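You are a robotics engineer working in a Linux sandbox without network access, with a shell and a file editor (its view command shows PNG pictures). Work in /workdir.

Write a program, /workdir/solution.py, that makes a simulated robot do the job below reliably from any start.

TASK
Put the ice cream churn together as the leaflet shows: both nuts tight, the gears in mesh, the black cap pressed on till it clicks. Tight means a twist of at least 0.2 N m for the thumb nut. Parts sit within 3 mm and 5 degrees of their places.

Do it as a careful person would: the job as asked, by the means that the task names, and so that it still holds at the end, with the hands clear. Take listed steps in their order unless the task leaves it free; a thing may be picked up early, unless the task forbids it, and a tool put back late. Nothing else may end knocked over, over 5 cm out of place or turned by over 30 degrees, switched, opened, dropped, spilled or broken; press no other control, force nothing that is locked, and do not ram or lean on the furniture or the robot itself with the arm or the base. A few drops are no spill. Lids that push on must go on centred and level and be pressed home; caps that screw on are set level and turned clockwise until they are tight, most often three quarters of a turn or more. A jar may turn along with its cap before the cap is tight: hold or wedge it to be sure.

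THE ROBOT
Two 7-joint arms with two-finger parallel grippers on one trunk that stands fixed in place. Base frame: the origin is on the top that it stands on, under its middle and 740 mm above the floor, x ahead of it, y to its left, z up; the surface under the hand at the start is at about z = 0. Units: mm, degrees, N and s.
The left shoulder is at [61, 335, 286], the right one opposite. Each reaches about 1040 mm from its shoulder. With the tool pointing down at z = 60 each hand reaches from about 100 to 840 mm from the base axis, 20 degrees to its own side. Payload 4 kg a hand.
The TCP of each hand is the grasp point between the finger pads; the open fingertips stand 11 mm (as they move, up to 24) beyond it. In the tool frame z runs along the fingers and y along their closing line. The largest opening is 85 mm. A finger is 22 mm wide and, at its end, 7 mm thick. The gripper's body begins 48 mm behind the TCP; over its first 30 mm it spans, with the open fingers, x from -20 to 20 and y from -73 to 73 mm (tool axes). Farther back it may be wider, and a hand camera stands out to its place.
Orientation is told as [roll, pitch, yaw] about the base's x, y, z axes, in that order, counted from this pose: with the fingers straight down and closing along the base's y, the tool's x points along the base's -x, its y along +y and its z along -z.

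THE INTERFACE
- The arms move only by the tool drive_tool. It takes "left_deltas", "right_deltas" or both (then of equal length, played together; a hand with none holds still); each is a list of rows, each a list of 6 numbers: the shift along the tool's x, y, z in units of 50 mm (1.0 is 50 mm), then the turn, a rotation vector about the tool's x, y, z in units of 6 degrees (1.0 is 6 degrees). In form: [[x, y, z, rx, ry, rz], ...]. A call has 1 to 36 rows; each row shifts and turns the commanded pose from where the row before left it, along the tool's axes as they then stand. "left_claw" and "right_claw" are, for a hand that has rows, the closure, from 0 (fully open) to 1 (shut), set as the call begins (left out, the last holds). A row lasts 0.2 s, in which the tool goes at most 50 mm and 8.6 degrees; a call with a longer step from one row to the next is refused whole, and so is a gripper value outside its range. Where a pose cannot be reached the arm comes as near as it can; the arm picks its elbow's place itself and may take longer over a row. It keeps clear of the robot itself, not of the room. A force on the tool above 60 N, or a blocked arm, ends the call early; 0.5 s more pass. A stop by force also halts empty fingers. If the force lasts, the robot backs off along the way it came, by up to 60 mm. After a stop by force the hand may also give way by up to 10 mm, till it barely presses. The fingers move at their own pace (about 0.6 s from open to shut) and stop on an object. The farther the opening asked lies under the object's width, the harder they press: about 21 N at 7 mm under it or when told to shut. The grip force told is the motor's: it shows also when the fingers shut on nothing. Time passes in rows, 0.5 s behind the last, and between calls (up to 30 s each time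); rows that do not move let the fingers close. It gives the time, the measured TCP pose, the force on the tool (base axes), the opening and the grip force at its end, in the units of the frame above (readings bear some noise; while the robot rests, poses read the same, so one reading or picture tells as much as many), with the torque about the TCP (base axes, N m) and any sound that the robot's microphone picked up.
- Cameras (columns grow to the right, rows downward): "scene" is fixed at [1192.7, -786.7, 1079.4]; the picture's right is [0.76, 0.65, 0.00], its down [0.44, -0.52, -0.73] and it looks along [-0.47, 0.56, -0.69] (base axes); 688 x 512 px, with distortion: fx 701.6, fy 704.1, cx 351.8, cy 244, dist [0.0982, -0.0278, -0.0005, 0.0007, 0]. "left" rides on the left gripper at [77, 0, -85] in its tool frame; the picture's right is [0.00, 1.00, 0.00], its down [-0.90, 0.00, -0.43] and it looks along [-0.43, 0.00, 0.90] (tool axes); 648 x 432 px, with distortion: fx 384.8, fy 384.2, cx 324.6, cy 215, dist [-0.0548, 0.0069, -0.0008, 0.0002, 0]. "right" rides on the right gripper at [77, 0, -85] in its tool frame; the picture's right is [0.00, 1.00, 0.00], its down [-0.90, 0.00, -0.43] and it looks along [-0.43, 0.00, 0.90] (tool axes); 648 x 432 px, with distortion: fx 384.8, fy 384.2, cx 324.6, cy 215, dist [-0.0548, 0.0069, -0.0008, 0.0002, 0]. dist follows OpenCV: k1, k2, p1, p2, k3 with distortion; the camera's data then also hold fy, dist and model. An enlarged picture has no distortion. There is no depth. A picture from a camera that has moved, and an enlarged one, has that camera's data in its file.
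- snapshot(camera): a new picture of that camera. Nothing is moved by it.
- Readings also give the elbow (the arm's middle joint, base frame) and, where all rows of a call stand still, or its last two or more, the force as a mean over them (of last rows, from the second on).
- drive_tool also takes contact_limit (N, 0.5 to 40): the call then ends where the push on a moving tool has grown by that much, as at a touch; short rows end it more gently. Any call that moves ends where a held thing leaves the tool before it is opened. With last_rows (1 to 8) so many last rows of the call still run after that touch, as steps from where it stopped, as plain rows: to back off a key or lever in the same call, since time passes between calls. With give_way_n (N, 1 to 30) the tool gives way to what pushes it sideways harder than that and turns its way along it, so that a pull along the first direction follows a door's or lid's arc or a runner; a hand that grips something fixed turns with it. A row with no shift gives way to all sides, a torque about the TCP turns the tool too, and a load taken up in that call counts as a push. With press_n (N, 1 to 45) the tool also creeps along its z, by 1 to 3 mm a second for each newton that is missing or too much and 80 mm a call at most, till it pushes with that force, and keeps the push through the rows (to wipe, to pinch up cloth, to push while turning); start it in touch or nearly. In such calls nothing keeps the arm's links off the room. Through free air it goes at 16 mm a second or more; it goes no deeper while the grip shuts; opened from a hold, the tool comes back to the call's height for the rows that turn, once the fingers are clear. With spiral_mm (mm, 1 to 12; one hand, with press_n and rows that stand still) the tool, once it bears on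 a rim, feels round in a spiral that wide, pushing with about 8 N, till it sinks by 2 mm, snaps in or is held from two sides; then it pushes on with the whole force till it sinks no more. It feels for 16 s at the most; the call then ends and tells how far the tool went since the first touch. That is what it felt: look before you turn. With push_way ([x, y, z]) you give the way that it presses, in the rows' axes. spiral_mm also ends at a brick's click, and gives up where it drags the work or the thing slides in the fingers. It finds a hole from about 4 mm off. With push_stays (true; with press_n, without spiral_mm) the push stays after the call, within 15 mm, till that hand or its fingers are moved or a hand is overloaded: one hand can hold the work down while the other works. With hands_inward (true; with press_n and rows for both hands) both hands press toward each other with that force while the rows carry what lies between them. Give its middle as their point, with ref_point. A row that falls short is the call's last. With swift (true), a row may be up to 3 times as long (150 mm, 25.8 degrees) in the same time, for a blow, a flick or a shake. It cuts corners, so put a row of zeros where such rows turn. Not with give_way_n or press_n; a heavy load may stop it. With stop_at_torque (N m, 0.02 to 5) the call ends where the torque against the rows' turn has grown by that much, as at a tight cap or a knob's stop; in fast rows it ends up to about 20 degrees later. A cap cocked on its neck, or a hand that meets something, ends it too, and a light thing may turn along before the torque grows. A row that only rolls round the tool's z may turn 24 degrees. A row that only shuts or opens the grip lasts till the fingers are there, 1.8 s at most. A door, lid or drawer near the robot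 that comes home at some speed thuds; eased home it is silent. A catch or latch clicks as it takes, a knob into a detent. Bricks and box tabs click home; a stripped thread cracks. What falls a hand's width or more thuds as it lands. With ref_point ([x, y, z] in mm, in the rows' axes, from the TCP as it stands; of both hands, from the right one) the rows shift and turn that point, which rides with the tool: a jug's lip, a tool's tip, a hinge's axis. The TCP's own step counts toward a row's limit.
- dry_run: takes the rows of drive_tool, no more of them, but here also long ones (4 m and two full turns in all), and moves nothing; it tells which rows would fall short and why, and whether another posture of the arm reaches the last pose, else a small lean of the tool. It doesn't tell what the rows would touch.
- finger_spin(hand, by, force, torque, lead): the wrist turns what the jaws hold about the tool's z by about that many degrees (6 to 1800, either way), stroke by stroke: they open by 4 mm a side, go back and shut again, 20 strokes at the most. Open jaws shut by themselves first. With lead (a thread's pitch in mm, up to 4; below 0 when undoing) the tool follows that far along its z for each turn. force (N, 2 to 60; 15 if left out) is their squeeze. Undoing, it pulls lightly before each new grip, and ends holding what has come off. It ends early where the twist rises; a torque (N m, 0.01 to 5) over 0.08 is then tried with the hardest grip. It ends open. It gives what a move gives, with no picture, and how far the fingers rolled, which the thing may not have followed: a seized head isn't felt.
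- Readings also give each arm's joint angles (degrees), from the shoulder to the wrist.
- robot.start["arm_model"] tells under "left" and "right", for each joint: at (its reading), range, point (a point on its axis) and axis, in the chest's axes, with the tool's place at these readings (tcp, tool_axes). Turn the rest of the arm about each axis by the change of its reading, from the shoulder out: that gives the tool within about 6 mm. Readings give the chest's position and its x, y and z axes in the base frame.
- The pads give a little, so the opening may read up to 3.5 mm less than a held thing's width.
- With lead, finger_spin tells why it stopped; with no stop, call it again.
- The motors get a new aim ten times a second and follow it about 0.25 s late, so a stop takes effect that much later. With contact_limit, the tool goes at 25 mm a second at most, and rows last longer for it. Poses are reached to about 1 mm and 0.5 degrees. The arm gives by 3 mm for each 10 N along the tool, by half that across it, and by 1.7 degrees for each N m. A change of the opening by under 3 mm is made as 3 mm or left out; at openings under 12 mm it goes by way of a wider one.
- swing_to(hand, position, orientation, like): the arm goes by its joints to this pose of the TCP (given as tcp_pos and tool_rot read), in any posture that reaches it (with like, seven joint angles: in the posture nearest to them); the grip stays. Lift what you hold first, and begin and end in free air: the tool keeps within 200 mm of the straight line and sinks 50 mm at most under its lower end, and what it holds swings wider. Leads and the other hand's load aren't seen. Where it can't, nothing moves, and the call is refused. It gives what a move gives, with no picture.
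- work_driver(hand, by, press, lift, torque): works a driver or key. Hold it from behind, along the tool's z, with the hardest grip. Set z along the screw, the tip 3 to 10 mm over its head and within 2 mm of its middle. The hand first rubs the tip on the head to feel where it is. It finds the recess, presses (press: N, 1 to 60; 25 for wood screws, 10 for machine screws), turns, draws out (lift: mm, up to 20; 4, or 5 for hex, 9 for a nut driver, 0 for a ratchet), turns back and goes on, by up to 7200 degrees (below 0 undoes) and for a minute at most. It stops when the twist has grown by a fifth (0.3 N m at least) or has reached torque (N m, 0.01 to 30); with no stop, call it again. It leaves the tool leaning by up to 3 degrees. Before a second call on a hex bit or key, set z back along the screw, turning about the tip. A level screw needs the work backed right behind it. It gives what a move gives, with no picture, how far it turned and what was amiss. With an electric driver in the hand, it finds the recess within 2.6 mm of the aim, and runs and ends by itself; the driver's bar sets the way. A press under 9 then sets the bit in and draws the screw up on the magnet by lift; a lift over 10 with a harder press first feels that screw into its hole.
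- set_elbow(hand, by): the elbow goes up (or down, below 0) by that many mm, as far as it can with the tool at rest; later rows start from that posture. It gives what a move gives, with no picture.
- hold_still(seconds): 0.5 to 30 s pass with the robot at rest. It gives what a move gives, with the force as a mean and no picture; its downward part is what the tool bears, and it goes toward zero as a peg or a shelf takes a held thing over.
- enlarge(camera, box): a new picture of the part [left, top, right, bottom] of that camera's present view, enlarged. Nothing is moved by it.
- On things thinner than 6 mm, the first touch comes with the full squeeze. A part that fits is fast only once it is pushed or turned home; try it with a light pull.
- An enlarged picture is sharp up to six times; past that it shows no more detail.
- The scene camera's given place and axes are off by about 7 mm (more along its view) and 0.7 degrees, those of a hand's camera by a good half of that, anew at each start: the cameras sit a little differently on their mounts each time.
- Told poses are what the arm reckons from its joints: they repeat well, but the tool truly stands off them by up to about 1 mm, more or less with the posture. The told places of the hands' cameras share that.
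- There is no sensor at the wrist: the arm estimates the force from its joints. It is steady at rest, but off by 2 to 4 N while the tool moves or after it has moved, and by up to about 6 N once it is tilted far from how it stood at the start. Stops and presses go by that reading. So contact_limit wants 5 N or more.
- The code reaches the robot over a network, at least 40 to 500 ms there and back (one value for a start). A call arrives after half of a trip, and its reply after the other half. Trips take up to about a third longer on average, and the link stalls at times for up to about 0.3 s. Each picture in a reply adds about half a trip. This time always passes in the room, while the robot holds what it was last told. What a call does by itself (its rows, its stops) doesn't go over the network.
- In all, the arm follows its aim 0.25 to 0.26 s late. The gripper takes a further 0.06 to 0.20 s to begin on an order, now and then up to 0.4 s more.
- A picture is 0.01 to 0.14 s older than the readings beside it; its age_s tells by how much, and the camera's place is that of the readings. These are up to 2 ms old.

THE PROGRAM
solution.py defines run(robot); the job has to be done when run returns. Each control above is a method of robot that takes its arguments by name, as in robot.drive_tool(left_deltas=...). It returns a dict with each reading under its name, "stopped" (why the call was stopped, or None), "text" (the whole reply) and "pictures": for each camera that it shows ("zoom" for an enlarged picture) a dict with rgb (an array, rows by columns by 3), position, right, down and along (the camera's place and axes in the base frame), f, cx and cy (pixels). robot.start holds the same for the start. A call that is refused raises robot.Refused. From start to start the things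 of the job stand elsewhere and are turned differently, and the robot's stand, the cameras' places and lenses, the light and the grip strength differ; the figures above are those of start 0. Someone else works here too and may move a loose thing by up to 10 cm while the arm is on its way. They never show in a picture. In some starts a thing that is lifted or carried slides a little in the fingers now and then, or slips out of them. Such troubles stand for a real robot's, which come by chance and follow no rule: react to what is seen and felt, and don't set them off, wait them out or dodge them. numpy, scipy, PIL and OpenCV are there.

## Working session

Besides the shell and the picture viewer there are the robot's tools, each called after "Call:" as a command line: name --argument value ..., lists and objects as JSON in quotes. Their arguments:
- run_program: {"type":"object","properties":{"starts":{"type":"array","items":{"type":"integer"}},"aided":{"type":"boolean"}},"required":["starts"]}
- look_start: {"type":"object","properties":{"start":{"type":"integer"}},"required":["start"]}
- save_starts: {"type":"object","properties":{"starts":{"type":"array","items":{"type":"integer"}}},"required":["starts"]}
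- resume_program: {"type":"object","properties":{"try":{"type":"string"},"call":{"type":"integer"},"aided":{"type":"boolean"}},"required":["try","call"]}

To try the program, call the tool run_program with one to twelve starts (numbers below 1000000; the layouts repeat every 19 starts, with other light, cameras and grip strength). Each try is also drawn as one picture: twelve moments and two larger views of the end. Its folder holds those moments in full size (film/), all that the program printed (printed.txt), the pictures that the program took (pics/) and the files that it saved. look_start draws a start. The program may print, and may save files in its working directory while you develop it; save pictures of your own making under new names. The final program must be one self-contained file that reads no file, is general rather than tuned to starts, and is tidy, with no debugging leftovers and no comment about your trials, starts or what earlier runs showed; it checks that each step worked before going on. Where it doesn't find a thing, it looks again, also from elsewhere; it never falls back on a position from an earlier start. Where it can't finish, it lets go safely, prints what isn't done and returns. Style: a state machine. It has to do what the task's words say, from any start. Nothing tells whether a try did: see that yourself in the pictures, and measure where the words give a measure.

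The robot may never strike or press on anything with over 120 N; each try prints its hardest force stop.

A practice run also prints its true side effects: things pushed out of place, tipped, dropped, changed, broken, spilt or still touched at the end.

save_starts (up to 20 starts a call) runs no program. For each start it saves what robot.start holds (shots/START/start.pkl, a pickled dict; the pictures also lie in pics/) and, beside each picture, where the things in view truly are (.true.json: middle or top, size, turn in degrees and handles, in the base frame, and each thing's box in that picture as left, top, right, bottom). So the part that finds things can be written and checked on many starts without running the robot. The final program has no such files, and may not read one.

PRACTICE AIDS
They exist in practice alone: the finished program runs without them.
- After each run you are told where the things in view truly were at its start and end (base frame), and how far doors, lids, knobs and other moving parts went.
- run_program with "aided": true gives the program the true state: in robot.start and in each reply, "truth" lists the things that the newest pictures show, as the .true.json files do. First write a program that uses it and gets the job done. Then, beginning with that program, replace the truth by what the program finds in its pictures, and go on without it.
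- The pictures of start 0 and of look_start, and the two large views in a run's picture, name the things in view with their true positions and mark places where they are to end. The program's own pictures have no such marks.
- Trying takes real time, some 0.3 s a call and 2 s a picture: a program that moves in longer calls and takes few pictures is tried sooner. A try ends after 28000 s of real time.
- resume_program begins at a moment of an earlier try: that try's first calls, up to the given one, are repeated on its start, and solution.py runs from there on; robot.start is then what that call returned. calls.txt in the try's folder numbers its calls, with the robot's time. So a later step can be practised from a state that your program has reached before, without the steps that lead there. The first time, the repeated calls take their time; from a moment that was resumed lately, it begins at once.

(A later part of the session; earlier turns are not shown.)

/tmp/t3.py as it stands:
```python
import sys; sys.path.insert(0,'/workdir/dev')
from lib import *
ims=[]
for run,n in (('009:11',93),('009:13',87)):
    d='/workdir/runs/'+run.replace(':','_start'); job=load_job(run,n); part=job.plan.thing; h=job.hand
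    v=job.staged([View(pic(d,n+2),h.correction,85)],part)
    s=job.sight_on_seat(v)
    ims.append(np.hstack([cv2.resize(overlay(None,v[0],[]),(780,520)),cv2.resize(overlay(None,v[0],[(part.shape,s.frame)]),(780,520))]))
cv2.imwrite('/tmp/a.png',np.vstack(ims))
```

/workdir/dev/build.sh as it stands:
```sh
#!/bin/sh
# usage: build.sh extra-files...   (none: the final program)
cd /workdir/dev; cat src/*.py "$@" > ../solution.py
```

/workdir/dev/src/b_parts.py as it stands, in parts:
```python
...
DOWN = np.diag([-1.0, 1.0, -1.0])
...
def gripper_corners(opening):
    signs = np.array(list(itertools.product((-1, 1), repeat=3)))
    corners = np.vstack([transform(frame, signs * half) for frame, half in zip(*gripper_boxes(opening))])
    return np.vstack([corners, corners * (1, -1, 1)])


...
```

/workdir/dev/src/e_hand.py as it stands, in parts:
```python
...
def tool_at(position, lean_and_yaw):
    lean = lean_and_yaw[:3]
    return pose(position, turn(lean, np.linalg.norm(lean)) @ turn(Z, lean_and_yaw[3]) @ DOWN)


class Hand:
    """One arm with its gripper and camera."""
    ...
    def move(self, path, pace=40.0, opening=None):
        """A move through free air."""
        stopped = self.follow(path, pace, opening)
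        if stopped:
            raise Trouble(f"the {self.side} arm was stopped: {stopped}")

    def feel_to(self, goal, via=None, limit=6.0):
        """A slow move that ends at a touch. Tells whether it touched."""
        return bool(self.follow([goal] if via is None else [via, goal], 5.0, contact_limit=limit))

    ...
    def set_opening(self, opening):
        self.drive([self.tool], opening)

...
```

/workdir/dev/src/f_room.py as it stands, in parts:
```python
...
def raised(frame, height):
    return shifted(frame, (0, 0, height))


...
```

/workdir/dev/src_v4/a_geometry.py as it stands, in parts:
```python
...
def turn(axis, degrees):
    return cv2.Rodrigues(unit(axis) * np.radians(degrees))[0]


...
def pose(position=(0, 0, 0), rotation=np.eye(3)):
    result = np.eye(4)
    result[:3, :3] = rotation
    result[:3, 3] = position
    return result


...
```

```bash
cd /workdir/dev; sed -n 1,330p src/g_job.py
```

```text
# ---------------------------------------------------------------- the job

LOOKOUT = 380.0
MOST_SETBACKS = 10
NUT_TORQUE, NUT_PITCH = 0.33, 1.0
FIND_ORDER = [BLOCK, BRIDGE, CANISTER, PADDLE, LID, CRANK, NUT, GEAR, CAP]

# A thing to measure: the point and span to look at, and how far off it may be in place, in turn and in spin.
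Guide = collections.namedtuple("Guide", "thing point span shift swivel spins")


def levelled(frame):
    return pose(frame[:3, 3], turn_onto(frame[:3, 2], Z) @ frame[:3, :3])


class Job:
    """The state machine: each state is a method that returns the next state, or None at the end."""

    def __init__(self, robot):
        self.robot = robot
        self.hands = [Hand(robot, side) for side in ("left", "right")]
        self.hand = self.hands[0]  # the one at work; the other waits at the side
        self.pail, self.board, self.leaflet = Thing(PAIL), Thing(BOARD), Thing(LEAFLET)
        self.parts = [Thing(kind) for kind in LEAFLET_ORDER]
        self.plan = None
        self.last_seen = None  # where a lost part was
        self.setbacks = self.regrasps = 0  # since a part last went home

    def run(self):
        state = self.get_ready
        while state:
            try:
                state = state()
            except (Trouble, self.robot.Refused) as trouble:
                print(f"{state.__name__}: {trouble}")
                self.setbacks += 1
                if self.setbacks > MOST_SETBACKS + 3:
                    break
                state = self.mind_slip() if isinstance(trouble, Slipped) else self.recover
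                if self.setbacks > MOST_SETBACKS:
                    state = self.give_up
        undone = [part.kind.name for part in self.parts if not part.home]
        print("Not done: " + ", ".join(undone) if undone else "The churn is put together.")

    # ---- what is known

    def known(self, *but):
        things = [self.pail, self.board, self.leaflet, *self.parts]
        return [thing for thing in things if thing.frame is not None and thing not in (*but, self.hand.load)]

    def room(self, *but):
        return Room(self.known(*but), self.board.frame)

    def part(self, kind):
        return next(part for part in self.parts if part.kind is kind)

    def staged(self, views, *but):
        """Tells the views what may stand in their way, other than the given things."""
        things = [(thing.shape, thing.frame) for thing in self.known(self.board, *but)]
        for view in views:
            load = [(self.hand.load.shape, view.tool @ self.hand.hold)] if self.hand.load not in (None, *but) else []
            view.blockers = [view.fingers, *load, *things]
        return views

    def lose(self, thing):
        self.last_seen, thing.frame, thing.home = thing.middle(), None, False

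    def place_pail(self, frame):
        """Notes a new pose of the pail; what is home in it goes along."""
        for part in self.parts:
            if part.home:
                part.frame = frame @ inverse(self.pail.frame) @ part.frame
        self.pail.frame = frame

    def seats(self, part):
        """The free poses in which a part would be home."""
        kind, axis = part.kind, self.pail.frame
        if kind is BLOCK:
            seats = [spun(axis, yaw) @ pose((62, 0, 0)) for yaw in range(45, 360, 90)]
        elif kind is BRIDGE:
            seats = [axis]
        elif kind is NUT:
            seats = [axis @ upright((x, 0, 0), yaw) for x in (STUD_X, -STUD_X) for yaw in ROUND]
        elif kind is GEAR:
            paddle = self.part(PADDLE).frame
            seats = [upright(transform(paddle, (0, 0, PADDLE_LENGTH)), yaw_of(paddle) + yaw) for yaw in range(0, 360, 90)]
        elif kind in (CRANK, CAP):
            pin = transform(self.part(BRIDGE).frame, (0, PIN_Y, 10))
            gear = self.part(GEAR).frame
            line = np.degrees(np.arctan2(*(pin - gear[:3, 3])[1::-1]))
            in_mesh = line + 186 - wrap(yaw_of(gear) - line, 30) * 12 / 30
            seats = [upright(pin, in_mesh + yaw) for yaw in range(0, 360, 12)]
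        elif kind is CANISTER:
            seats = [spun(axis, yaw) for yaw in ROUND]
        else:
            seats = [upright(self.part(CANISTER).frame[:3, 3], yaw) for yaw in ROUND]
        taken = [other.frame for other in self.known(part) if other.kind is kind]
        seats = [raised(seat, axis[2, 3] + kind.seat - seat[2, 3]) for seat in seats
                 if all(level_gap(seat, other) > 25 for other in taken)]
        return np.array([seat for seat in seats if level_gap(seat, part.frame) < 12] or seats).reshape(-1, 4, 4)

    def nearest_seat(self, part, frame):
        return min(self.seats(part), key=lambda seat: gap(seat, frame) + 0.3 * twist_between(seat, frame))

    # ---- moving about

    def way_to(self, tool, opening=None):
        hand = self.hand
        return self.room().route(hand, hand.tool, tool, max(opening or 0, hand.width), hand.cargo())

    def go(self, tool, opening=None):
        hand, path = self.hand, self.way_to(tool, opening)
        if path is None:
            raise Trouble(f"no clear way for the {hand.side} arm")
        hand.move(path, 30.0 if hand.load else 46.0, opening)
        hand.raise_elbow()

    def park(self):
        self.go(tool_at((400, self.hand.sign * 560, LOOKOUT), np.array([0, 0, 0, -self.hand.sign * 90])))

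    def use(self, hand):
        if hand is not self.hand:
            self.park()
            self.hand = hand
        if hand.is_wound():
            self.park()
            hand.unwind()

    def calibrate(self):
        """Calibrates the working hand's camera if it isn't yet, over another background if need be."""
        hand = self.hand
        for attempt in range(4):
            if hand.calibrated:
                return
            if attempt:
                self.go(shifted(hand.tool, (0, -hand.sign * 70, 0)))
            hand.calibrated = hand.calibrate() > 0.6 - 0.1 * attempt

    def wide_view(self, coverage):
        for _ in range(6):
            hand, tool = coverage.best_view(self.hands, self.hand, self.board.frame, self.last_seen)
            self.use(hand)
            if self.way_to(tool):
                break
        self.go(tool)
        self.calibrate()
        if hand.width > 3:
            hand.set_opening(0)
        view = self.staged([hand.look()])[0]
        coverage.note(view)
        return view

    def close_views(self, place, radius, *but):
        """Two enlarged pictures of a place from different sides."""
        self.use(min(self.hands, key=lambda hand: np.linalg.norm(hand.shoulder - place) + 150 * (hand is not self.hand)))
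        self.calibrate()
        views = []
        for _ in range(2):
            ways = [place - view.eye for view in views]
            for tool in itertools.islice(self.room(*but).viewpoints(self.hand, place, radius, ways), 5):
                if self.way_to(tool, FULL_OPENING):
                    self.go(tool, FULL_OPENING)
                    views.append(self.hand.look(place, 2 * radius + 45))
                    break
        return self.staged(views, *but)

    # ---- finding

    def find_pail(self, views):
        """Finds the pail and, the first time, the board. Small changes are left to the close looks to tell."""
        self.staged(views, self.pail)
        frames = [recognise(PAIL, seed, views, 45, PAIL.usual, (BOARD_TOP,)).frame for seed in seeds(PAIL, views, None, 2)]
        frames += [self.pail.frame] if self.pail.frame is not None else []
        sightings = [track(PAIL, upright((*frame[:2, 3], BOARD_TOP), yaw_of(frame)), views, (3, 3, 0.1), (0.1, 0.1, 2), 6, (0, -4, 4))
                     for frame in frames]
        if not sightings or likeliest(sightings).match < 0.4:
            return
        frame = levelled(likeliest(sightings).frame)
        if self.leaflet.frame is None:
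            self.board.frame = self.pail.frame = find_board(frame, self.staged(views, self.pail))
        frame = spun(frame, 180) if abs(wrap(yaw_of(frame) - yaw_of(self.pail.frame))) > 90 else frame
        if gap(frame, self.pail.frame) > 6 or twist_between(frame, self.pail.frame) > 6:
            self.place_pail(frame)

    def find_part(self, kind, views, tried):
        """Looks for one more part of a kind. Tells whether it found a missing part."""
        places = seeds(kind, self.staged(views), self.board.frame, 6)
        if kind is PADDLE:
            places.insert(0, transform(self.board.frame, (*PADDLE_HOLDER, 70)))
        if kind.shape.radius > SMALL:
            for lies_tried in (kind.usual, kind.unusual):
                for place in places[:3]:
                    sighting = recognise(kind, place, views, 0.25 * kind.shape.radius + 16, lies_tried)
                    part = sighting.match > 0.46 and sighting.length > 3 * kind.shape.radius and self.adopt(sighting)
                    if part and (len(views) > 5 and lies_tried is kind.usual or self.look_closely(part)):
                        return True
            return False
        for place in [p for p in places[:3] if all(np.linalg.norm(p - old) > 15 for old in tried[kind.tint])][:2]:
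            tried[kind.tint].append(place)
            close = self.close_views(place, kind.shape.radius + 8)
            if close:
                alike = [other for other in FIND_ORDER if other.tint == kind.tint]
                sighting = likeliest(recognise(other, place, close, 0.3 * kind.shape.radius + 7, other.usual) for other in alike)
                if sighting.match < 0.38 and kind.unusual:
                    sighting = recognise(kind, place, close, 20, kind.unusual)
                if sighting.match > 0.38 and self.adopt(sighting):
                    return True
        return False

    def adopt(self, sighting):
        """Gives a sighting to a part whose place is unknown, unless it shows a known part again. Returns that part."""
        middle = transform(sighting.frame, sighting.kind.shape.middle)
        same = [part for part in self.parts if part.kind is sighting.kind]
        if any(part.frame is not None and np.linalg.norm(part.middle() - middle) < 14 for part in same):
            return None
        part = next((part for part in same if part.frame is None), None)
        if part:
            part.frame = sighting.frame
        return part

    def check_neighbours(self):
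        """Looks whether the loose parts below the hand still lie where they did."""
        view = self.staged([self.hand.look()])[0]
        view.balance(self.board.frame)
        near = [part for part in self.parts if part.frame is not None and not part.home and level_gap(part.frame, view.tool) < 220]
        moved = [part for part in near if is_gone(part, self.staged([view], part)[0])]
        for part in moved:
            self.lose(part)
        if moved:
            raise Trouble(f"the {moved[0].kind.name} has been moved")

    def look_closely(self, part):
        """Measures a part whose pose is roughly known from two sides. Tells whether it is there."""
        close = self.close_views(part.middle(), part.shape.radius + 10, part)
        sighting = recognise(part.kind, part.middle(), close, 14, [part.frame[:3, :3], *part.kind.usual]) if close else None
        if sighting and sighting.match > 0.38:
            part.frame = sighting.frame
            return True
        self.lose(part)
        return False

    # ---- states: finding and planning

    def get_ready(self):
        for self.hand in self.hands[::-1]:
            self.hand.move([raised(self.hand.tool, max(LOOKOUT - self.hand.tool[2, 3], 1))])
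            if self.hand.is_wound():
                self.hand.unwind()
        self.hand = self.hands[1]
        self.use(self.hands[0])
        return self.survey

    def survey(self):
        """Looks over the table from one place after another until every part is found."""
        coverage, views, tried = Coverage(), [], collections.defaultdict(list)
        first_time = self.leaflet.frame is None
        for count in range(1, 15):
            views.append(self.wide_view(coverage))
            if self.pail.frame is None or count == (5 if first_time else 2):
                self.find_pail(views)
            if self.pail.frame is None or count < (5 if first_time else 2):
                continue
            for view in self.staged(views):
                view.balance(self.board.frame)
            if self.leaflet.frame is None:
                self.last_seen = transform(self.board.frame, (0, 260, 0))
                views.append(self.wide_view(coverage))
                views[-1].balance(self.board.frame)
                self.leaflet.frame, self.last_seen = find_leaflet(self.board.frame, views), None
            for kind in FIND_ORDER:
                while any(part.kind is kind and part.frame is None for part in self.parts) and self.find_part(kind, views, tried):
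                    pass
            due = [part for part in self.parts if not part.home][0]
            if all(part.frame is not None for part in self.parts) or (count >= 9 and due.frame is not None):
                self.last_seen = None
                return self.choose
        self.setbacks += 3
        raise Trouble("not every part could be found")

    def taker(self, hand, seats):
        """The hand that is to put a part in after this hand has set it down."""
        tools = np.array([tool_at(seat[:3, 3] + 70 * Z, np.array([0, 0, 0, yaw])) for seat in seats for yaw in (0, 120, 240)])
        return min(self.hands, key=lambda other: other.strain(tools).min() - 0.5 * (other is hand))

    def best_plan(self, due):
        """Straight to the seat if a hand can do that well, else by way of the board."""
        best, least = None, 12.0 + 4 * self.regrasps
        pairs = sorted(itertools.product(self.hands, due), key=lambda pair: np.linalg.norm(pair[0].shoulder - pair[1].middle()))
        for final in (True, False)[:1 + (self.regrasps < 7)]:
            for hand, part in pairs:
                change, seats = 1.5 * (hand is not self.hand), self.seats(part)
                found = self.room(part).plan(hand, part, seats, least - change, None if final else self.taker(hand, seats))
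                if found:
                    least, best = found[0] + change - 0.7, found[1]
            if best:
                return best
            least = np.inf
        return None

    def passable(self, plan):
        """Whether there is a way to the part, and one for the part from there to its goal."""
        hand, tool = plan.hand, plan.origin @ plan.grip
        cargo = transform(inverse(plan.grip), plan.thing.shape.sparse)
        return (self.room().route(hand, hand.tool, backed(tool, STAND_OFF), max(plan.opening, hand.width))
                and self.room(plan.thing).route(hand, raised(tool, LIFT), plan.hover() @ plan.grip, plan.width, cargo))

    def choose(self):
        """Plans the leaflet's next step."""
        waiting = [part for part in self.parts if not part.home]
        if not waiting:
            return self.finish
        due = [part for part in waiting if part.kind is waiting[0].kind and part.frame is not None]
        if not due or self.last_seen is not None:
            return self.survey
        for _ in range(8):
            self.plan = self.best_plan(due)
            if self.plan is None:
                break
            if self.passable(self.plan):
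                return self.approach
            self.plan.shun()
        return self.drag

    def drag(self):
        """Draws a part that no hand can take a little way into the open, to find it anew there."""
        part = next(part for part in self.parts if not part.home and part.frame is not None)
        room = self.room(part)
        strokes = [(*stroke, hand) for hand in self.hands for stroke in room.drags(hand, part)]
```

```bash
cd /workdir/dev; sed -n 330,660p src/g_job.py
```

```text
        strokes = [(*stroke, hand) for hand in self.hands for stroke in room.drags(hand, part)]
        for _, first, last, hand in sorted(strokes, key=lambda stroke: -stroke[0])[:6]:
            self.use(hand)
            if self.way_to(raised(first, STAND_OFF)):
                self.go(raised(first, STAND_OFF))
                hand.set_opening(0)
                if hand.feel_to(raised(first, -12), via=raised(first, 15)):
                    hand.follow([shifted(hand.tool, last[:3, 3] - first[:3, 3])], 4.0, **hand.pushing(-Z, 10.0))
                break
        self.lose(part)
        raise Trouble(f"no hand could take the {part.kind.name} as it lay")

    # ---- states: taking a part

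    def approach(self):
        plan, part = self.plan, self.plan.thing
        self.use(plan.hand)
        self.calibrate()
        hand, before = self.hand, backed(part.frame @ plan.grip, STAND_OFF)
        path = self.way_to(before, plan.opening)
        if path is None:
            plan.shun()
            raise Trouble(f"no clear way to the {part.kind.name}")
        high = max([0] + [index for index, tool in enumerate(path) if tool[2, 3] > max(before[2, 3], TALLEST_LOOSE + 25)])
        hand.move(path[:high + 1], 46.0, plan.opening)
        hand.raise_elbow()
        if self.setbacks < MOST_SETBACKS / 2:
            self.check_neighbours()
        hand.move([*path[high + 1:], before], 30.0)
        view = hand.look(part.middle(), 2 * part.shape.radius + 30)
        sighting = track(part.kind, part.frame, self.staged([view], part), (2, 2, 0.5), (1, 1, 2), 8)
        if sighting.match < 0.35:
            self.lose(part)
            raise Trouble(f"the {part.kind.name} isn't where it was")
        moved, part.frame, plan.origin = gap(part.frame, sighting.frame), sighting.frame, sighting.frame
        if moved > 6:
            raise Trouble(f"the {part.kind.name} has been moved")
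        return self.grasp

    def grasp(self):
        plan, hand, part = self.plan, self.hand, self.plan.thing
        tool = part.frame @ plan.grip
        if hand.feel_to(tool, via=backed(tool, STAND_OFF - 15)) and gap(hand.tool, tool) > 2.5:
            plan.shun()
            self.lose(part)
            raise Trouble(f"the fingers met something on the way to the {part.kind.name}")
        hand.set_opening(0)
        if not max(plan.width - 5, 0.6) < hand.width < plan.width + 3:
            hand.set_opening(plan.opening)
            self.lose(part)
            raise Trouble(f"the fingers didn't close on the {part.kind.name} as they should")
        hand.load, hand.hold = part, inverse(plan.grip) if gap(hand.tool, tool) < 0.5 else inverse(hand.tool) @ part.frame
        if part.kind is NUT and plan.final and level_gap(part.frame, plan.goal) < 3:
            return self.tighten
        hand.move([raised(hand.tool, LIFT)], 12.0)
        return self.carry

    def measure_hold(self):
        hand = self.hand
        kind = hand.load.kind
        view = hand.look(transform(hand.tool @ hand.hold, kind.shape.middle), 2 * kind.shape.radius + 24)
        sighting = track_held(kind, hand.hold, self.staged([view], hand.load)[0])
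        if sighting.match > 0.3:
            hand.hold = inverse(view.tool) @ sighting.frame
        return sighting.match > 0.3

    def carry(self):
        plan, hand = self.plan, self.hand
        self.measure_hold()
        self.go(plan.hover() @ inverse(hand.hold))
        return self.align if plan.final else self.set_down

    def set_down(self):
        """Sets the part down, to take it anew."""
        plan, hand, part = self.plan, self.hand, self.plan.thing
        self.measure_hold()
        tool = plan.goal @ inverse(hand.hold)
        hand.feel_to(raised(tool, -2), via=raised(tool, 15))
        self.release()
        self.regrasps += 1
        self.look_closely(part)
        return self.choose

    def release(self):
        """Lets go of the part and draws the hand back."""
        hand, part = self.hand, self.hand.load
        part.frame, hand.load = hand.tool @ hand.hold, None
        hand.set_opening(min(self.plan.width + 9, FULL_OPENING))
        hand.move([backed(hand.tool, 32)], 15.0)

    # ---- states: putting a part in

    def guides(self, kind):
        """What to measure before a part goes in."""
        pail = Guide(self.pail, (0, 0, 100), 230, (3, 3, 0.5), (0.1, 0.1, 1.5), (0, -3, 3))
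        canister = Guide(self.part(CANISTER), (0, 0, 115), 130, (2, 2, 1), (0.2, 0.2, 0.1), (0,))
        leaning = Guide(self.part(PADDLE), (0, 0, PADDLE_LENGTH - 15), 60, (3, 3, 0.5), (2, 2, 5), (0,))
        paddle = Guide(self.part(PADDLE), (0, 0, PADDLE_LENGTH - 8), 36, (1.5, 1.5, 0.5), (0.2, 0.2, 8), (0, 15, -15, 30, -30, 45))
        bridge = Guide(self.part(BRIDGE), (0, 15, 10), 200, (2, 2, 1), (0.2, 0.2, 1.5), (0,))
        gear = Guide(self.part(GEAR), (0, 0, 10), 50, (1.5, 1.5, 0.7), (0.5, 0.5, 5), (0, 10, -10))
        return {CANISTER: [pail], BLOCK: [pail], PADDLE: [canister], LID: [canister, leaning], BRIDGE: [pail, paddle],
                NUT: [pail], GEAR: [paddle], CRANK: [bridge, gear], CAP: [bridge]}[kind]

    def outlooks(self, guides):
        """Two poses of the tool near the present one from which the camera sees the guides past the load."""
        hand, tools = self.hand, self.room().nearby(self.hand)
        lengths = np.zeros((len(tools), len(guides)))
        for (row, tool), (column, guide) in itertools.product(enumerate(tools), enumerate(guides)):
            camera, thing = hand.camera(tool), guide.thing
            camera.blockers = [(finger_shape(round(hand.width)), tool), (hand.load.shape, tool @ hand.hold),
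                               *((other.shape, other.frame) for other in self.known(self.board, thing))]
            index = thing.shape.contour(transform(inverse(thing.frame), camera.eye))
            index = index[np.linalg.norm(thing.shape.points[index] - guide.point, axis=1) < guide.span / 2]
            points = transform(thing.frame, thing.shape.points[index[::1 + len(index) // 120]])
            seen = camera.inside(camera.project(points), 8) & ~camera.blocked(points, [(thing.shape, thing.frame)])
            lengths[row, column] = seen.mean() / np.linalg.norm(points.mean(0) - camera.eye)
        scores = (lengths / (lengths.max(0) + 1e-9)).min(1) - np.array([gap(tool, hand.tool) for tool in tools]) / 350
        first = tools[scores.argmax()]
        return tools[np.argmax(scores + [min(level_gap(tool, first), 50) / 50 for tool in tools])], first

    def align(self):
        """Measures the held part and what takes it with one camera, so that the camera's errors cancel."""
        plan, hand, kind = self.plan, self.hand, self.plan.thing.kind
        above, guides = hand.tool, self.guides(kind)
        views = [[] for _ in guides]
        for tool in self.outlooks(guides):
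            hand.move([above, tool], 20.0)
            for guide, seen in zip(guides, views):
                seen.append(hand.look(transform(guide.thing.frame, guide.point), guide.span))
        hand.move([above], 20.0)
        if not self.measure_hold():
            raise Trouble(f"the {kind.name} can't be made out in the fingers")
        for (thing, _, _, shift, swivel, spins), seen in zip(guides, views):
            sighting = track(thing.kind, thing.frame, self.staged(seen, thing), shift, swivel, 7, spins)
            if sighting.match < 0.3:
                self.last_seen = self.pail.middle()
                raise Trouble(f"the {thing.kind.name} isn't where it was")
            if thing is self.pail:
                self.place_pail(levelled(sighting.frame))
            else:
                thing.frame = sighting.frame
        plan.goal = self.nearest_seat(plan.thing, plan.goal)
        cramped = self.room().hand_gap(hand, plan.goal @ inverse(hand.hold), hand.width + 3) < 0.3
        askew = kind is NUT and (np.linalg.norm(hand.hold[:2, 3]) > 2.5 or angle_between(hand.hold[:3, 2], -Z) > 4)
        if cramped or askew:
            raise Trouble(f"the {kind.name} can't be put in as it is held")
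        return self.insert

    def height_left(self):
        return (self.hand.tool @ self.hand.hold)[2, 3] - self.plan.goal[2, 3]

    def thread_on_paddle(self):
        """Brings the held part's hole over the top of the paddle's shaft, which may lean, and a little way down it."""
        hand, top = self.hand, transform(self.part(PADDLE).frame, (0, 0, PADDLE_LENGTH))
        tool = pose(top, self.plan.goal[:3, :3]) @ inverse(hand.hold)
        hand.move([raised(tool, 8)], 8.0)
        if hand.feel_to(raised(tool, -14 if hand.load.kind is LID else -6)):
            hand.press(-Z, 5.0, 3.0)

    def has_slid(self):
        """Measures the hold anew and tells whether the part has moved in the fingers."""
        hand, before = self.hand, self.hand.hold
        self.measure_hold()
        if gap(hand.hold, before) < 1.5 and twist_between(hand.hold, before) < 2:
            hand.hold = before
        return hand.hold is not before

    def insert(self):
        """Lowers the part onto its seat; where it catches, it feels round for the way, then tries it turned a little."""
        plan, hand, kind = self.plan, self.hand, self.plan.thing.kind
        hand.sounds.clear()
        if kind in (LID, BRIDGE):
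            self.thread_on_paddle()
            height = max(self.height_left() - 4, 0)
        else:
            height = kind.entry - kind.seat + 6
            hand.move([raised(plan.goal, height) @ inverse(hand.hold)], 8.0)
        for twist in (0, 1, -1, 2, -2)[:5 if kind.wiggle else 2]:
            seated = spun(plan.goal, twist * kind.wiggle) @ inverse(hand.hold)
            hand.feel_to(raised(seated, -2), via=raised(seated, height))
            if self.height_left() > kind.slack and (twist or not self.has_slid()):
                hand.press(-Z, min(kind.push, 10), 3.0)
            if self.height_left() < kind.slack:
                break
            hand.move([raised(hand.tool, 3)], 5.0)
            height = self.height_left()
        else:
            raise Trouble(f"the {kind.name} stays {self.height_left():.0f} mm above its seat")
        if level_gap(hand.tool @ hand.hold, plan.goal) > 4.5 or (kind is NUT and self.height_left() < 3):
            raise Trouble(f"the {kind.name} has gone down beside its seat")
        return {NUT: self.tighten, LID: self.press_home, CAP: self.press_home}.get(kind, self.let_go)

    def press_home(self):
        self.hand.press(-Z, self.plan.thing.kind.push)
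        return self.let_go

    def tighten(self):
        """Spins the nut down its stud till the twist rises. After every two turns the hand is centred on it anew."""
        plan, hand = self.plan, self.hand
        height, hand.load = self.height_left(), None
        for _ in range(7):
            plan.thing.frame = raised(plan.goal, height)
            stopped = hand.call("finger_spin", hand=hand.side, by=720, force=15, torque=NUT_TORQUE, lead=NUT_PITCH)["stopped"]
            if stopped:
                break
            height = max(height - 2 * NUT_PITCH, 0)
            hand.move([tool_at(plan.goal[:3, 3] + (height + hand.hold[2, 3]) * Z, attitude(hand.tool) * (0, 0, 0, 1))], 5.0)
        if "torque asked for" not in str(stopped):
            raise Trouble(f"the thumb nut doesn't get tight: {stopped}")
        hand.move([backed(hand.tool, 32)], 15.0)
        return self.verify

    def let_go(self):
        self.release()
        clicked = any(word in sound for sound in self.hand.sounds for word in ("click", "snap"))
        return self.snap_cap if self.plan.thing.kind is CAP and not clicked else self.verify

    def snap_cap(self):
        """Presses the cap down with the shut fingertips till it clicks."""
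        hand, cap, clear = self.hand, self.plan.thing, self.hand.tool
        hand.set_opening(0)
        hand.move([pose(transform(cap.frame, (0, 0, 22)) + fingertip(0) * Z, clear[:3, :3])], 8.0)
        hand.press(-Z, 38.0)
        hand.move([clear], 8.0)
        cap.frame = self.plan.goal
        return self.verify

    def sight_on_seat(self, views):
        """The part just put in, as it sits on its seat or a little over it."""
        kind, seat = self.plan.thing.kind, upright(self.plan.goal[:3, 3], yaw_of(self.plan.thing.frame))
        return likeliest(track(kind, seat @ pose(rise * Z, rotation), views, (1, 1, 1.5), (0.3, 0.3, 4))
                         for rise in (0, 3, 6) for rotation in kind.play)

    def is_seated(self, sighting):
        kind, frame, seat = sighting.kind, sighting.frame, self.plan.goal
        return (sighting.match > kind.plain and gap(frame, seat) < 3 and tilt_of(frame) < 5
                and (kind is not BRIDGE or twist_between(frame, seat) < 2.5))

    def verify(self):
        """Looks at the part just put in, and from two other sides if it doesn't seem home."""
        hand, part = self.hand, self.plan.thing
        opening = min(2 * part.shape.radius + 20, FULL_OPENING)
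        if self.room().hand_gap(hand, hand.tool, opening) > 5:
            hand.set_opening(opening)
        sighting = self.sight_on_seat(self.staged([hand.look(part.middle(), 2 * part.shape.radius + 30)], part))
        if not self.is_seated(sighting):
            close = self.close_views(part.middle(), part.shape.radius + 10, part)
            sighting = self.sight_on_seat(close) if close else sighting
            if close and sighting.match < part.kind.plain:
                sighting = recognise(part.kind, part.middle(), close, 14, part.kind.usual, self.plan.goal[2, 3] + np.arange(0, 25, 6))
        part.frame = sighting.frame
        if sighting.match < part.kind.plain:
            self.lose(part)
        if not self.is_seated(sighting):
            raise Trouble(f"the {part.kind.name} isn't home")
        if part.kind is LID:
            paddle = self.part(PADDLE)
            paddle.frame = upright((*part.frame[:2, 3], paddle.frame[2, 3]), yaw_of(paddle.frame))
        part.home, self.setbacks, self.regrasps = True, 0, 0
        for hand in self.hands:
            hand.shunned.clear()
        return self.choose

    # ---- states: setbacks and endings

    def mind_slip(self):
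        """Notes that the part has left the fingers. If it was over its seat, it may have fallen into place."""
        hand, part = self.hand, self.hand.load
        part.frame, hand.load = hand.tool @ hand.hold, None
        if self.plan.final and level_gap(part.frame, self.plan.goal) < 10:
            part.frame = self.plan.goal
            return self.inspect_seat
        self.lose(part)
        return self.recover

    def inspect_seat(self):
        self.back_off()
        return self.verify

    def back_off(self):
        """Takes the hand out of wherever it has got stuck."""
        hand = self.hand
        if not hand.load:
            hand.move([backed(hand.tool, STAND_OFF if hand.tool[2, 3] < 240 else 1)], 10.0)
        elif level_gap(hand.tool @ hand.hold, self.plan.goal) < 15:
            hand.move([raised(hand.tool, max((self.plan.hover() - hand.tool @ hand.hold)[2, 3], 1))], 10.0)

    def recover(self):
        """With empty fingers it plans anew. With a part it tries once more, then puts the part back."""
        self.back_off()
        if not self.hand.load:
            return self.choose
        self.plan.failures += 1
        stuck = self.last_seen is not None or self.plan.failures > 1
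        return self.put_back if stuck and level_gap(self.plan.origin, self.pail.frame) > 100 else self.carry

    def put_back(self):
        """Takes the held part back to where it lay."""
        self.plan.shun()
        self.plan.goal, self.plan.final = self.plan.origin, False
        return self.carry

    def give_up(self):
        """Sets down what is held, where it lay if there is a way, and takes the hand clear."""
        hand = self.hand
        self.back_off()
        if hand.load:
            above = raised(self.plan.origin, LIFT) @ inverse(hand.hold)
            if self.way_to(above):
                self.go(above)
            hand.feel_to(raised(hand.tool, -(hand.tool @ hand.hold)[2, 3]))
            self.release()
        return self.finish

    def finish(self):
        self.park()


def run(robot):
    Job(robot).run()
```

```bash
cd /workdir/dev; cat harness.py trace.py lib.py lv.py t3.py c3.py; ls ../runs | tail -30
```

```text
# ================================================================ DEV ONLY
import os, pickle, time, json
np.set_printoptions(suppress=True, precision=2, linewidth=200)
LOGF = open('log.txt', 'w', buffering=1)
class Spy:
    def __init__(s, robot):
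        s.r = robot; s.start = robot.start; s.Refused = robot.Refused; s.n = 0; s.t = robot.start['time_s']; s.t0 = time.time(); s.truth = robot.start.get('truth')
    def __getattr__(s, name):
        f = getattr(s.r, name)
        def g(**k):
            try: r = f(**k)
            except s.r.Refused as e:
                s.n += 1; log('REFUSED', name, e); raise
            s.n += 1
            s.t = r.get('time_s', s.t)
            if 'truth' in r: s.truth = r['truth']
            if name not in ('snapshot', 'enlarge'):
                side = k.get('hand') or ('left' if 'left_deltas' in k else 'right')
                o = {a: (len(b) if a.endswith('deltas') else (round(b, 2) if isinstance(b, float) else b)) for a, b in k.items()}
                skip = ('left_', 'right_', 'chest', 'time_s', 'text', 'pictures', 'truth', 'stopped')
                ex = {a: b for a, b in r.items() if not a.startswith(skip) and 'joints allow' not in a}
                log('   ', name, o, *[r.get(side + '_' + q) for q in ('tcp_pos', 'tool_rot', 'wrist_force', 'width')], 'j', (r.get(side + '_joint angles') or [])[5:], r['stopped'] or '', ex or '')
            return r
        return g
SPY = None
def log(*a):
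    print(f'[{SPY.n} {SPY.t:.0f}s r{time.time() - SPY.t0:.0f} c{time.process_time():.0f}]' if SPY else '', *a, file=LOGF)
def ps(f):
    if f is None: return 'None'
    return '(%.1f %.1f %.1f yaw %.1f tilt %.1f)' % (*f[:3, 3], yaw_of(f), tilt_of(f))
NAMES = {'steel canister': CANISTER, 'freezer block': BLOCK, 'churn paddle': PADDLE, 'white canister lid': LID, 'red bridge': BRIDGE, 'small gear': GEAR,
         'crank gear': CRANK, 'thumb nut': NUT, 'pin cap': CAP, 'churn pail': PAIL, 'ice cream churn leaflet': LEAFLET}
def truth_things(truth):
    out = []
    for t in truth:
        k = NAMES.get(t['name'])
        if k is None: continue
        R = turn(Z, t['yaw']) @ turn(X, t['tilt'])
        f = pose(np.array(t['centre']) - R @ k.shape.middle, R)
        if k is LEAFLET: f = upright((*t['centre'][:2], 0), t['yaw'])
        out.append(Thing(k, f))
        if k is PAIL: out.append(Thing(BOARD, f))
    return out
def overlay(name, view, items, scale=1):
    im = cv2.resize(view.rgb[:, :, ::-1], None, fx=scale, fy=scale, interpolation=cv2.INTER_CUBIC)
    im = (255 * (im / 255.) ** 0.8).astype(np.uint8)
    for sh, fr in items:
        if fr is None: continue
        idx = view.edges(sh, fr)
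        if len(idx[0]) == 0: continue
        for q in view.trace(sh, fr, *idx)[1]:
            cv2.circle(im, (int((q[0] + .5) * scale * 16 - 8), int((q[1] + .5) * scale * 16 - 8)), 14, (255, 0, 255), -1, cv2.LINE_AA, 4)
    if name: cv2.imwrite(name + '.jpg', im)
    return im


# ---- DEV: tracing, overlays, checkpoints
DEV = json.load(open('/workdir/dev/dev.json'))
os.makedirs('ov', exist_ok=True)
OVN = [0]
def save_ov(tag, views, sighting):
    ims = []
    for v in views[:3]:
        im = overlay(None, v, [(sighting.kind.shape, sighting.frame)])
        ims.append(cv2.resize(im, (648, 432), interpolation=cv2.INTER_AREA))
    OVN[0] += 1
    name = '%03d_%d_%s_%s' % (OVN[0], SPY.n, tag, sighting.kind.name.replace(' ', ''))
    if ims: cv2.imwrite('ov_' + name + '.jpg', np.hstack(ims), [cv2.IMWRITE_JPEG_QUALITY, 85])
    return name
def diff(a, b):
    return 'd=%s r=%s' % (b[:3, 3] - a[:3, 3], turn_vector(b[:3, :3] @ a[:3, :3].T))
_track, _recognise, _track_held, _is_gone = track, recognise, track_held, is_gone
QUIET = [False]
def track(kind, frame, views, *a, **k):
    s = _track(kind, frame, views, *a, **k)
    if not QUIET[0]: log('TRACK', save_ov('track', views, s), 'match %.2f len %.0f' % (s.match, s.length), ps(s.frame), diff(frame, s.frame))
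    return s
def is_gone(thing, view):
    QUIET[0] = True; r = _is_gone(thing, view); QUIET[0] = False
    if r: log('GONE', save_ov('gone', [view], Sighting(thing.kind, thing.frame, [view])))
    return r
def recognise(kind, place, views, *a, **k):
    s = _recognise(kind, place, views, *a, **k)
    log('RECOG', save_ov('recog', views, s) if len(views) <= 2 and s.match > .3 else kind.name, place, 'match %.2f len %.0f merit %.0f' % (s.match, s.length, s.merit), ps(s.frame))
    return s
def track_held(kind, hold, view):
    s = _track_held(kind, hold, view); h = inverse(view.tool) @ s.frame
    log('HELD', save_ov('held', [view], s), 'match %.2f len %.0f' % (s.match, s.length), 'tool axes', diff(hold, h), 'hold', h[:3, 3])
    return s
CK = {}
def snapshot_state(job, name):
    idx = lambda t: None if t is None else job.parts.index(t)
    p = job.plan
    return dict(state=name, n=SPY.n, things=[(t.frame, t.home) for t in [job.pail, job.board, job.leaflet] + job.parts], hand=job.hands.index(job.hand),
        hands=[dict(correction=h.correction, calibrated=h.calibrated, width=h.width, tool=h.tool, hold=h.hold, load=idx(h.load)) for h in job.hands],
        plan=p and dict(vars(p), hand=job.hands.index(p.hand), thing=idx(p.thing)), last_seen=job.last_seen)
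def restore_state(job, c):
    for t, (f, home) in zip([job.pail, job.board, job.leaflet] + job.parts, c['things']): t.frame, t.home = f, home
    job.hand = job.hands[c['hand']]; job.last_seen = c['last_seen']
    for h, d in zip(job.hands, c['hands']):
        vars(h).update(d); h.load = None if d['load'] is None else job.parts[d['load']]
    if c['plan']:
        job.plan = Plan.__new__(Plan); vars(job.plan).update(c['plan'], hand=job.hands[c['plan']['hand']], thing=job.parts[c['plan']['thing']])
STATES = [n for n in 'get_ready survey choose approach grasp carry set_down align insert tighten press_home let_go snap_cap drag verify recover inspect_seat finish give_up put_back'.split() if hasattr(Job, n)]
DROPPED = set()
def forced_drop(job):
    p, h = job.plan, job.hand
    i = job.parts.index(p.thing)
    if i in DROPPED or not p.final or p.thing.kind.name not in DEV.get('drop', {}): return
    DROPPED.add(i)
    rnd = np.random.default_rng([i, DEV.get('seed', 0), int(abs(job.board.frame[0, 3]) * 100)])
    most, tilt, share = DEV['drop'][p.thing.kind.name]
    if rnd.random() > share: return
    rise, a, t = rnd.uniform(0, most), rnd.uniform(0, 360), rnd.uniform(0.3, 1) * tilt
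    goal = pose(h.tool[:3, 3] + rise * Z, turn(heading(a), t) @ h.tool[:3, :3])
    if not np.isfinite(h.strain(goal)): goal = raised(h.tool, 1)
    log('DROP', p.thing.kind.name, 'rise %.0f tilt %.0f' % (rise, t))
    h.move([raised(h.tool, goal[2, 3] - h.tool[2, 3] + .1), goal], 20.)
    load, h.load = h.load, None
    h.set_opening(min(p.width + 15, 85)); h.drive([h.tool] * 3); h.load = load
    raise Slipped('forced drop')
def wrap_state(name):
    f = getattr(Job, name)
    def g(self):
        if name == 'get_ready' and DEV.get('resume'):
            C = pickle.load(open(DEV['resume'] + '/ckpt.pkl', 'rb')); c = C[DEV['call']]
            restore_state(self, c); SPY.n = c['n']; log('RESUMED', c['state'])
            return getattr(self, DEV.get('state') or c['state'])
        CK[SPY.n] = snapshot_state(self, name); pickle.dump(CK, open('ckpt.pkl', 'wb'))
        p = self.plan
        log('STATE', name, *(['plan', p.hand.side, p.thing.kind.name, 'final' if p.final else 'REST', 'from', ps(p.thing.frame), 'lean %.0f' % angle_between((p.thing.frame @ p.grip)[:3, 2], -Z), 'grip', p.grip[:3, 3], 'goal', ps(p.goal)] if name == 'approach' else [p.thing.kind.name] if p else []))
        if name == 'choose' and sum(t.home for t in self.parts) >= DEV.get('stop_after', 99): return None
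        if name == 'choose':
            for t in self.parts:
                if t.kind.name in DEV.get('skip', ()) and t.frame is not None and not t.home: t.home = True
            if self.setbacks > DEV.get('max_setbacks', 99):
                t = [t for t in self.parts if not t.home][0]
                if t.kind in (NUT, BLOCK, GEAR) and t.frame is not None and DEV.get('go_on'): log('DEV SKIP', t.kind.name); t.home = True; self.setbacks = self.regrasps = 0
                else: log('DEV STOP'); return None
        if self.setbacks > DEV.get('max_setbacks', 99) + 2 or SPY.t > DEV.get('max_time', 1e9): log('DEV STOP'); return None
        if name == 'choose' and SPY.truth and p and self.setbacks:
            log('TRUTH', [(t['name'], t['centre'], t['yaw'], t['tilt']) for t in SPY.truth if NAMES.get(t['name']) is p.thing.kind])
        try:
            if name == 'carry': forced_drop(self)
            return f(self)
        except (Trouble, self.robot.Refused) as e:
            log('TROUBLE', name, e); raise
        except Exception:
            import traceback; log('CRASH', traceback.format_exc()); print('CRASH', traceback.format_exc()[-400:]); return None
    g.__name__ = name; setattr(Job, name, g)
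for _n in STATES: wrap_state(_n)
def run(robot):
    global SPY
    if DEV.get('resume') and 'arm_model' not in robot.start:
        robot.start['arm_model'] = pickle.load(open('/workdir/shots/0/start.pkl', 'rb'))['arm_model']
    SPY = Spy(robot)
    Job(SPY).run()
    log('END')
import glob,sys,os,json,pickle,time
for _f in sorted(glob.glob('/workdir/dev/src/*.py')): exec(compile(open(_f).read(),_f,'exec'))
exec(open('/workdir/dev/harness.py').read().replace("open('log.txt', 'w', buffering=1)","sys.stdout"))
from mont import mont
def pic(d,n):
    calls=[l.split() for l in open(d+'/calls.txt')]; shots=[int(c[0]) for c in calls if c[-1] in ('enlarge','snapshot')]
    fs=sorted((f for f in glob.glob(f'{d}/pics/*.png') if not os.path.basename(f).startswith('000_')),key=lambda f:int(os.path.basename(f).split('_')[0]))
    f=fs[shots.index(n)]; p=json.load(open(f[:-4]+'.json')); p['rgb']=cv2.imread(f)[:,:,::-1].copy(); return p
def dataset(d):
    D=pickle.load(open(d+'/data.pkl','rb')); out=[]
    for tag,side,n,tool,w in D['views']:
        v=View(pic(d,n),D['cal'][side],w); v.tag=tag; v.side=side; out.append(v)
    return D,out
class FakeRobot:
    Refused=KeyError
    def __init__(s,n): s.start=pickle.load(open(f'/workdir/shots/{n%19}/start.pkl','rb'))
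def load_job(run,call):
    d='/workdir/runs/'+run.replace(':','_start'); C=pickle.load(open(d+'/ckpt.pkl','rb'))
    c=C[max(k for k in C if k<=call)]; job=Job(FakeRobot(int(run.split(':')[1])))
    src=open('/workdir/dev/trace.py').read(); i=src.index('def restore_state'); j=src.index('STATES ='); exec(src[i:j],globals())
    restore_state(job,c)
    for h in job.hands:
        h.told=h.tool; h.roll=float(h.posture(h.tool)[2]); h.width=c['hands'][job.hands.index(h)].get('width',85.)
    print('loaded',c['n'],c['state']); return job
import sys,re
d=sys.argv[1]; a=int(sys.argv[2]) if len(sys.argv)>2 else 0; b=int(sys.argv[3]) if len(sys.argv)>3 else 10**9
mode=sys.argv[4] if len(sys.argv)>4 else ''
import glob
lastn=lastk=None
kindof=lambda t:t.split()[1].split('_')[-1]
d=glob.glob('/workdir/runs/'+d.replace(':','_start'))[0]
for l in open(d+'/log.txt'):
    m=re.match(r'\[(\d+) (\d+)s r(\d+) c(\d+)\]\s*(.*)',l)
    if not m:
        if a<=n<=b and not re.match(r'(left_|right_|chest|fingers|strokes|stopped)',l): print(l.rstrip()[:200])
        continue
    n=int(m[1]); t=m[5]
    if not a<=n<=b: continue
    if t.startswith('time_s'): continue
    if t.startswith('TRACK') and n==lastn and kindof(t)==lastk: continue
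    lastn,lastk=n,(kindof(t) if t.startswith('TRACK') else '')
    t=re.sub(r'stopped in row .{0,20}: the force on the tool changed.*?(tool got|measured one)','TOUCH',t)
    t=re.sub(r'^(TRACK|HELD) (\d+)_\d+_(track|held)_',r'\1 \2 ',t)
    call=re.match(r'(drive_tool|set_elbow|finger_spin|hold_still|swing_to)',t)
    special=call and re.search(r'stopped|heard|contact|press|finger_spin|reach',t)
    if 'a' not in mode and ((call and not special) or t.startswith('RECOG') and 'r' not in mode): continue
    if t.startswith('STATE') and not t.startswith(('STATE approach','STATE survey')) and 'a' not in mode: continue
    t=re.sub(r"'(left|right)_deltas': ",'n',t); t=re.sub(r"'(left|right)_claw': ",'claw ',t); t=t.replace('drive_tool ','').replace("'",'').replace('; the commanded pose is now the measured one','').replace('freezer block','block').replace('freezerblock','block')
    t=re.sub(r' j \[.*?\]','',t) if 'j' not in mode else t
    t=re.sub(r'push_way: \[.*?\]','',t); t=re.sub(r'\s+',' ',t).replace(', ',' ').replace('[ ','[').replace(' ]',']')
    print(f'{n} {m[2]}s'+(f' r{m[3]} c{m[4]}' if 't' in mode else ''),t[:int(330)])
import sys; sys.path.insert(0,'/workdir/dev')
from lib import *
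def tool(p,r): return pose(p,Rotation.from_euler('xyz',r,degrees=True).as_matrix()@DOWN)
job=load_job('013:104',416); p=job.plan; h=p.hand
T=tool([377.4,-128.7,85.6],[-8.5,-25.8,-146.1])
print('planned',backed(p.thing.frame@p.grip,45)[:3,3],(p.thing.frame@p.grip)[:3,3])
for t in job.known(p.thing):
    c=transform(inverse(T),transform(t.frame,t.shape.cloud)); g=gripper_gap(c,47,60)
    if g<60:
        i=min(range(0,len(c),3),key=lambda i:gripper_gap(c[i:i+1],47,61)); print(t.kind.name,g,c[i],transform(T,c[i]))
print(h.posture(T))
for name,T in (('102',tool([314.3,-127.9,269.7],[42.9,-31.9,-27.9])),('104',tool([319.9,-155.7,142.4],[1.2,44.9,-148.2]))):
    print(name,'wrist',backed(T,WRIST)[:3,3],job.hands[0].posture(T))
job=load_job('013:106',209); part=[q for q in job.parts if q.kind is BLOCK and not q.home][0]; print(ps(part.frame),part.frame[:3,:3])
for h in job.hands:
    r=job.room(part); P=list(r._picks(h,part,False)); print(h.side,len(P),[ (round(c,1),BLOCK.can_pinch(g,w)) for c,g,w in P[:10]], sum(BLOCK.can_pinch(g,w) for c,g,w in P[:400]), r.free_spots((h,h),part.shape.radius))
import sys; sys.path.insert(0,'/workdir/dev')
from lib import *
import io, contextlib, re
for run in sys.argv[2:]:
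    d='/workdir/runs/'+run.replace(':','_start'); L=open(d+'/log.txt').read()
    for m in re.finditer(r'\[(\d+) .*\] STATE approach plan \w+ '+sys.argv[1],L):
        n=int(m[1])
        with contextlib.redirect_stdout(io.StringIO()): job=load_job(run,n)
        t=time.time(); job.choose(); p=job.plan
        print(run,n,p.hand.side,p.final,'lean %.0f'%angle_between((p.thing.frame@p.grip)[:3,2],-Z),p.grip[:3,3],'open %.0f'%p.opening,'gap pick %.1f'%job.room(p.thing).hand_gap(p.hand,p.origin@p.grip,p.opening),'gap goal %.1f'%job.room(p.thing).hand_gap(p.hand,p.goal@p.grip,p.width+6),'%.1fs'%(time.time()-t))
010_start4
010_start5
010_start6
010_start7
010_start9
011_start19
011_start20
011_start21
011_start22
011_start26
011_start27
011_start30
011_start31
011_start32
011_start33
011_start34
011_start36
012_start21
013_start100
013_start101
013_start102
013_start103
013_start104
013_start105
013_start106
013_start107
013_start108
013_start109
013_start110
013_start111
```

```bash
cd /workdir/dev; python3 lv.py 013:104 408 420 a; ls ../runs/013_start104 | grep -v ^ov_ ; ls ../runs/013_start104/film; python3 -c "
import cv2
im=cv2.imread('/workdir/start0/pics/000_scene.png'); print(im.shape)
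"
```

```text
408 1295s {n2} [399.5 558.1 381.5] [0.1 0.3 -89.9] [0.4 -0.1 0.8] 33.6 
409 1298s {n12 claw 0.0} [312.3 -264.6 228.6] [0.1 0.1 150.2] [-0.4 -0.4 -0.2] 85.2 
411 1302s {n8 claw 0.0} [348.0 -108.0 271.7] [8.5 -12.4 179.2] [-1.0 -0.3 0.3] 85.2 
412 1302s RECOG 170_412_recog_thumbnut [336.66 -144.31 21.94] match 0.75 len 223 merit 179 (329.9 -148.6 22.1 yaw -60.5 tilt 90.1)
412 1302s STATE choose thumb nut
412 1302s TRUTH [(thumb nut [337.0 -145.0 23.0] -60.0 90) (thumb nut [465.0 -31.0 178.0] 32.0 0)]
412 1302s STATE approach plan right thumb nut REST from (329.9 -148.6 22.1 yaw -60.5 tilt 90.1) lean 31 grip [-12.3 -12.3 20.05] goal (478.1 -144.3 13.7 yaw 90.0 tilt 0.0)
413 1311s {n9 claw 0.45} [371.0 -133.4 171.9] [-7.8 -30.1 -146.3] [0.5 -0.5 -0.2] 47.1 
415 1314s {n7} [377.4 -129.0 86.3] [-8.3 -26.4 -146.1] [3.6 1.5 18.1] 47.1 
416 1314s TRACK 171 thumbnut match 0.88 len 119 (329.1 -148.9 22.0 yaw -60.3 tilt 90.0) d=[-0.81 -0.23 -0.07] r=[0.64 0.21 0.03]
416 1314s STATE grasp thumb nut
417 1317s {n15 contact_limit: 6.0} [377.4 -128.7 85.6] [-8.5 -25.8 -146.1] [-0.7 -0.4 -0.5] 47.1 TOUCH 
417 1317s TROUBLE grasp the fingers met something on the way to the thumb nut
417 1317s STATE recover thumb nut
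418 1319s {n8} [397.7 -123.2 125.3] [-8.3 -26.1 -146.2] [0.9 -0.5 -0.4] 47.1 
418 1319s STATE choose thumb nut
418 1319s TRUTH [(thumb nut [337.0 -145.0 23.0] -60.0 90) (thumb nut [465.0 -31.0 178.0] 32.0 0)]
418 1319s STATE survey thumb nut
419 1324s {n19} [301.2 -58.0 379.8] [-0.4 -0.3 -45.0] [0.2 0.1 -1.0] 47.1 
420 1326s {n1 claw 1.0} [301.4 -58.0 379.5] [-0.5 -0.3 -45.1] [0.3 0.4 -1.2] 0.0 
calls.txt
ckpt.pkl
film
film.png
log.txt
ov
pics
printed.txt
solution.py
00_0s.png
01_47s.png
02_135s.png
03_212s.png
04_308s.png
05_481s.png
06_669s.png
07_1106s.png
08_1293s.png
09_1518s.png
10_1949s.png
11_2260s.png
(512, 688, 3)
```

View /workdir/start0/pics/000_scene.png

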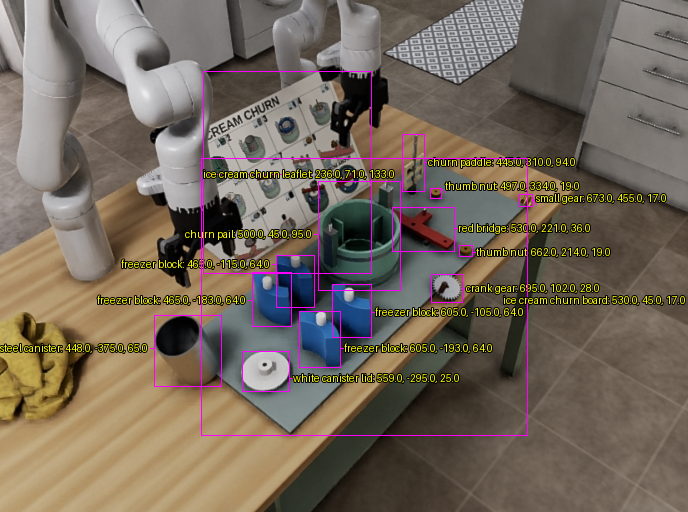

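```bash
cd /workdir/dev; cp -r src src_v5; cat > probe_mount.py <<'EOF'

def run(robot):
    h = Hand(robot, "right")
    h.set_opening(0)
    def tool(a, b, z):
        return pose((680, -560, z), turn(Y, -(90 - b)) @ DOWN @ turn(Z, -a))
    h.move([tool_at((600, -560, 300), np.zeros(4))])
    h.move([tool(0, 10, 200)])
    for a, b in ((0, 10), (0, 0), (0, 25), (25, 10), (45, 10), (45, 0), (60, 5), (-25, 10), (-45, 10), (-45, 0), (-60, 5)):
        h.move([tool(a, b, 150)])
        h.move([tool(a, b, 120)])
        t = h.feel_to(tool(a, b, 20))
        d = -h.told[2, :3]
        print("a", a, "b", b, "touch", t, "z %.1f" % h.told[2, 3], "d", np.round(d, 3), "model %.1f" % (gripper_corners(0) @ d).max(), h.force, h.reply["right_wrist_torque"])
        if (a, b) in ((0, 10), (45, 10)):
            p = robot.snapshot(camera="scene")["pictures"]["scene"]
        h.move([raised(h.tool, 150 - h.tool[2, 3])])
EOF
./build.sh probe_mount.py
```

```text
(no output)
```

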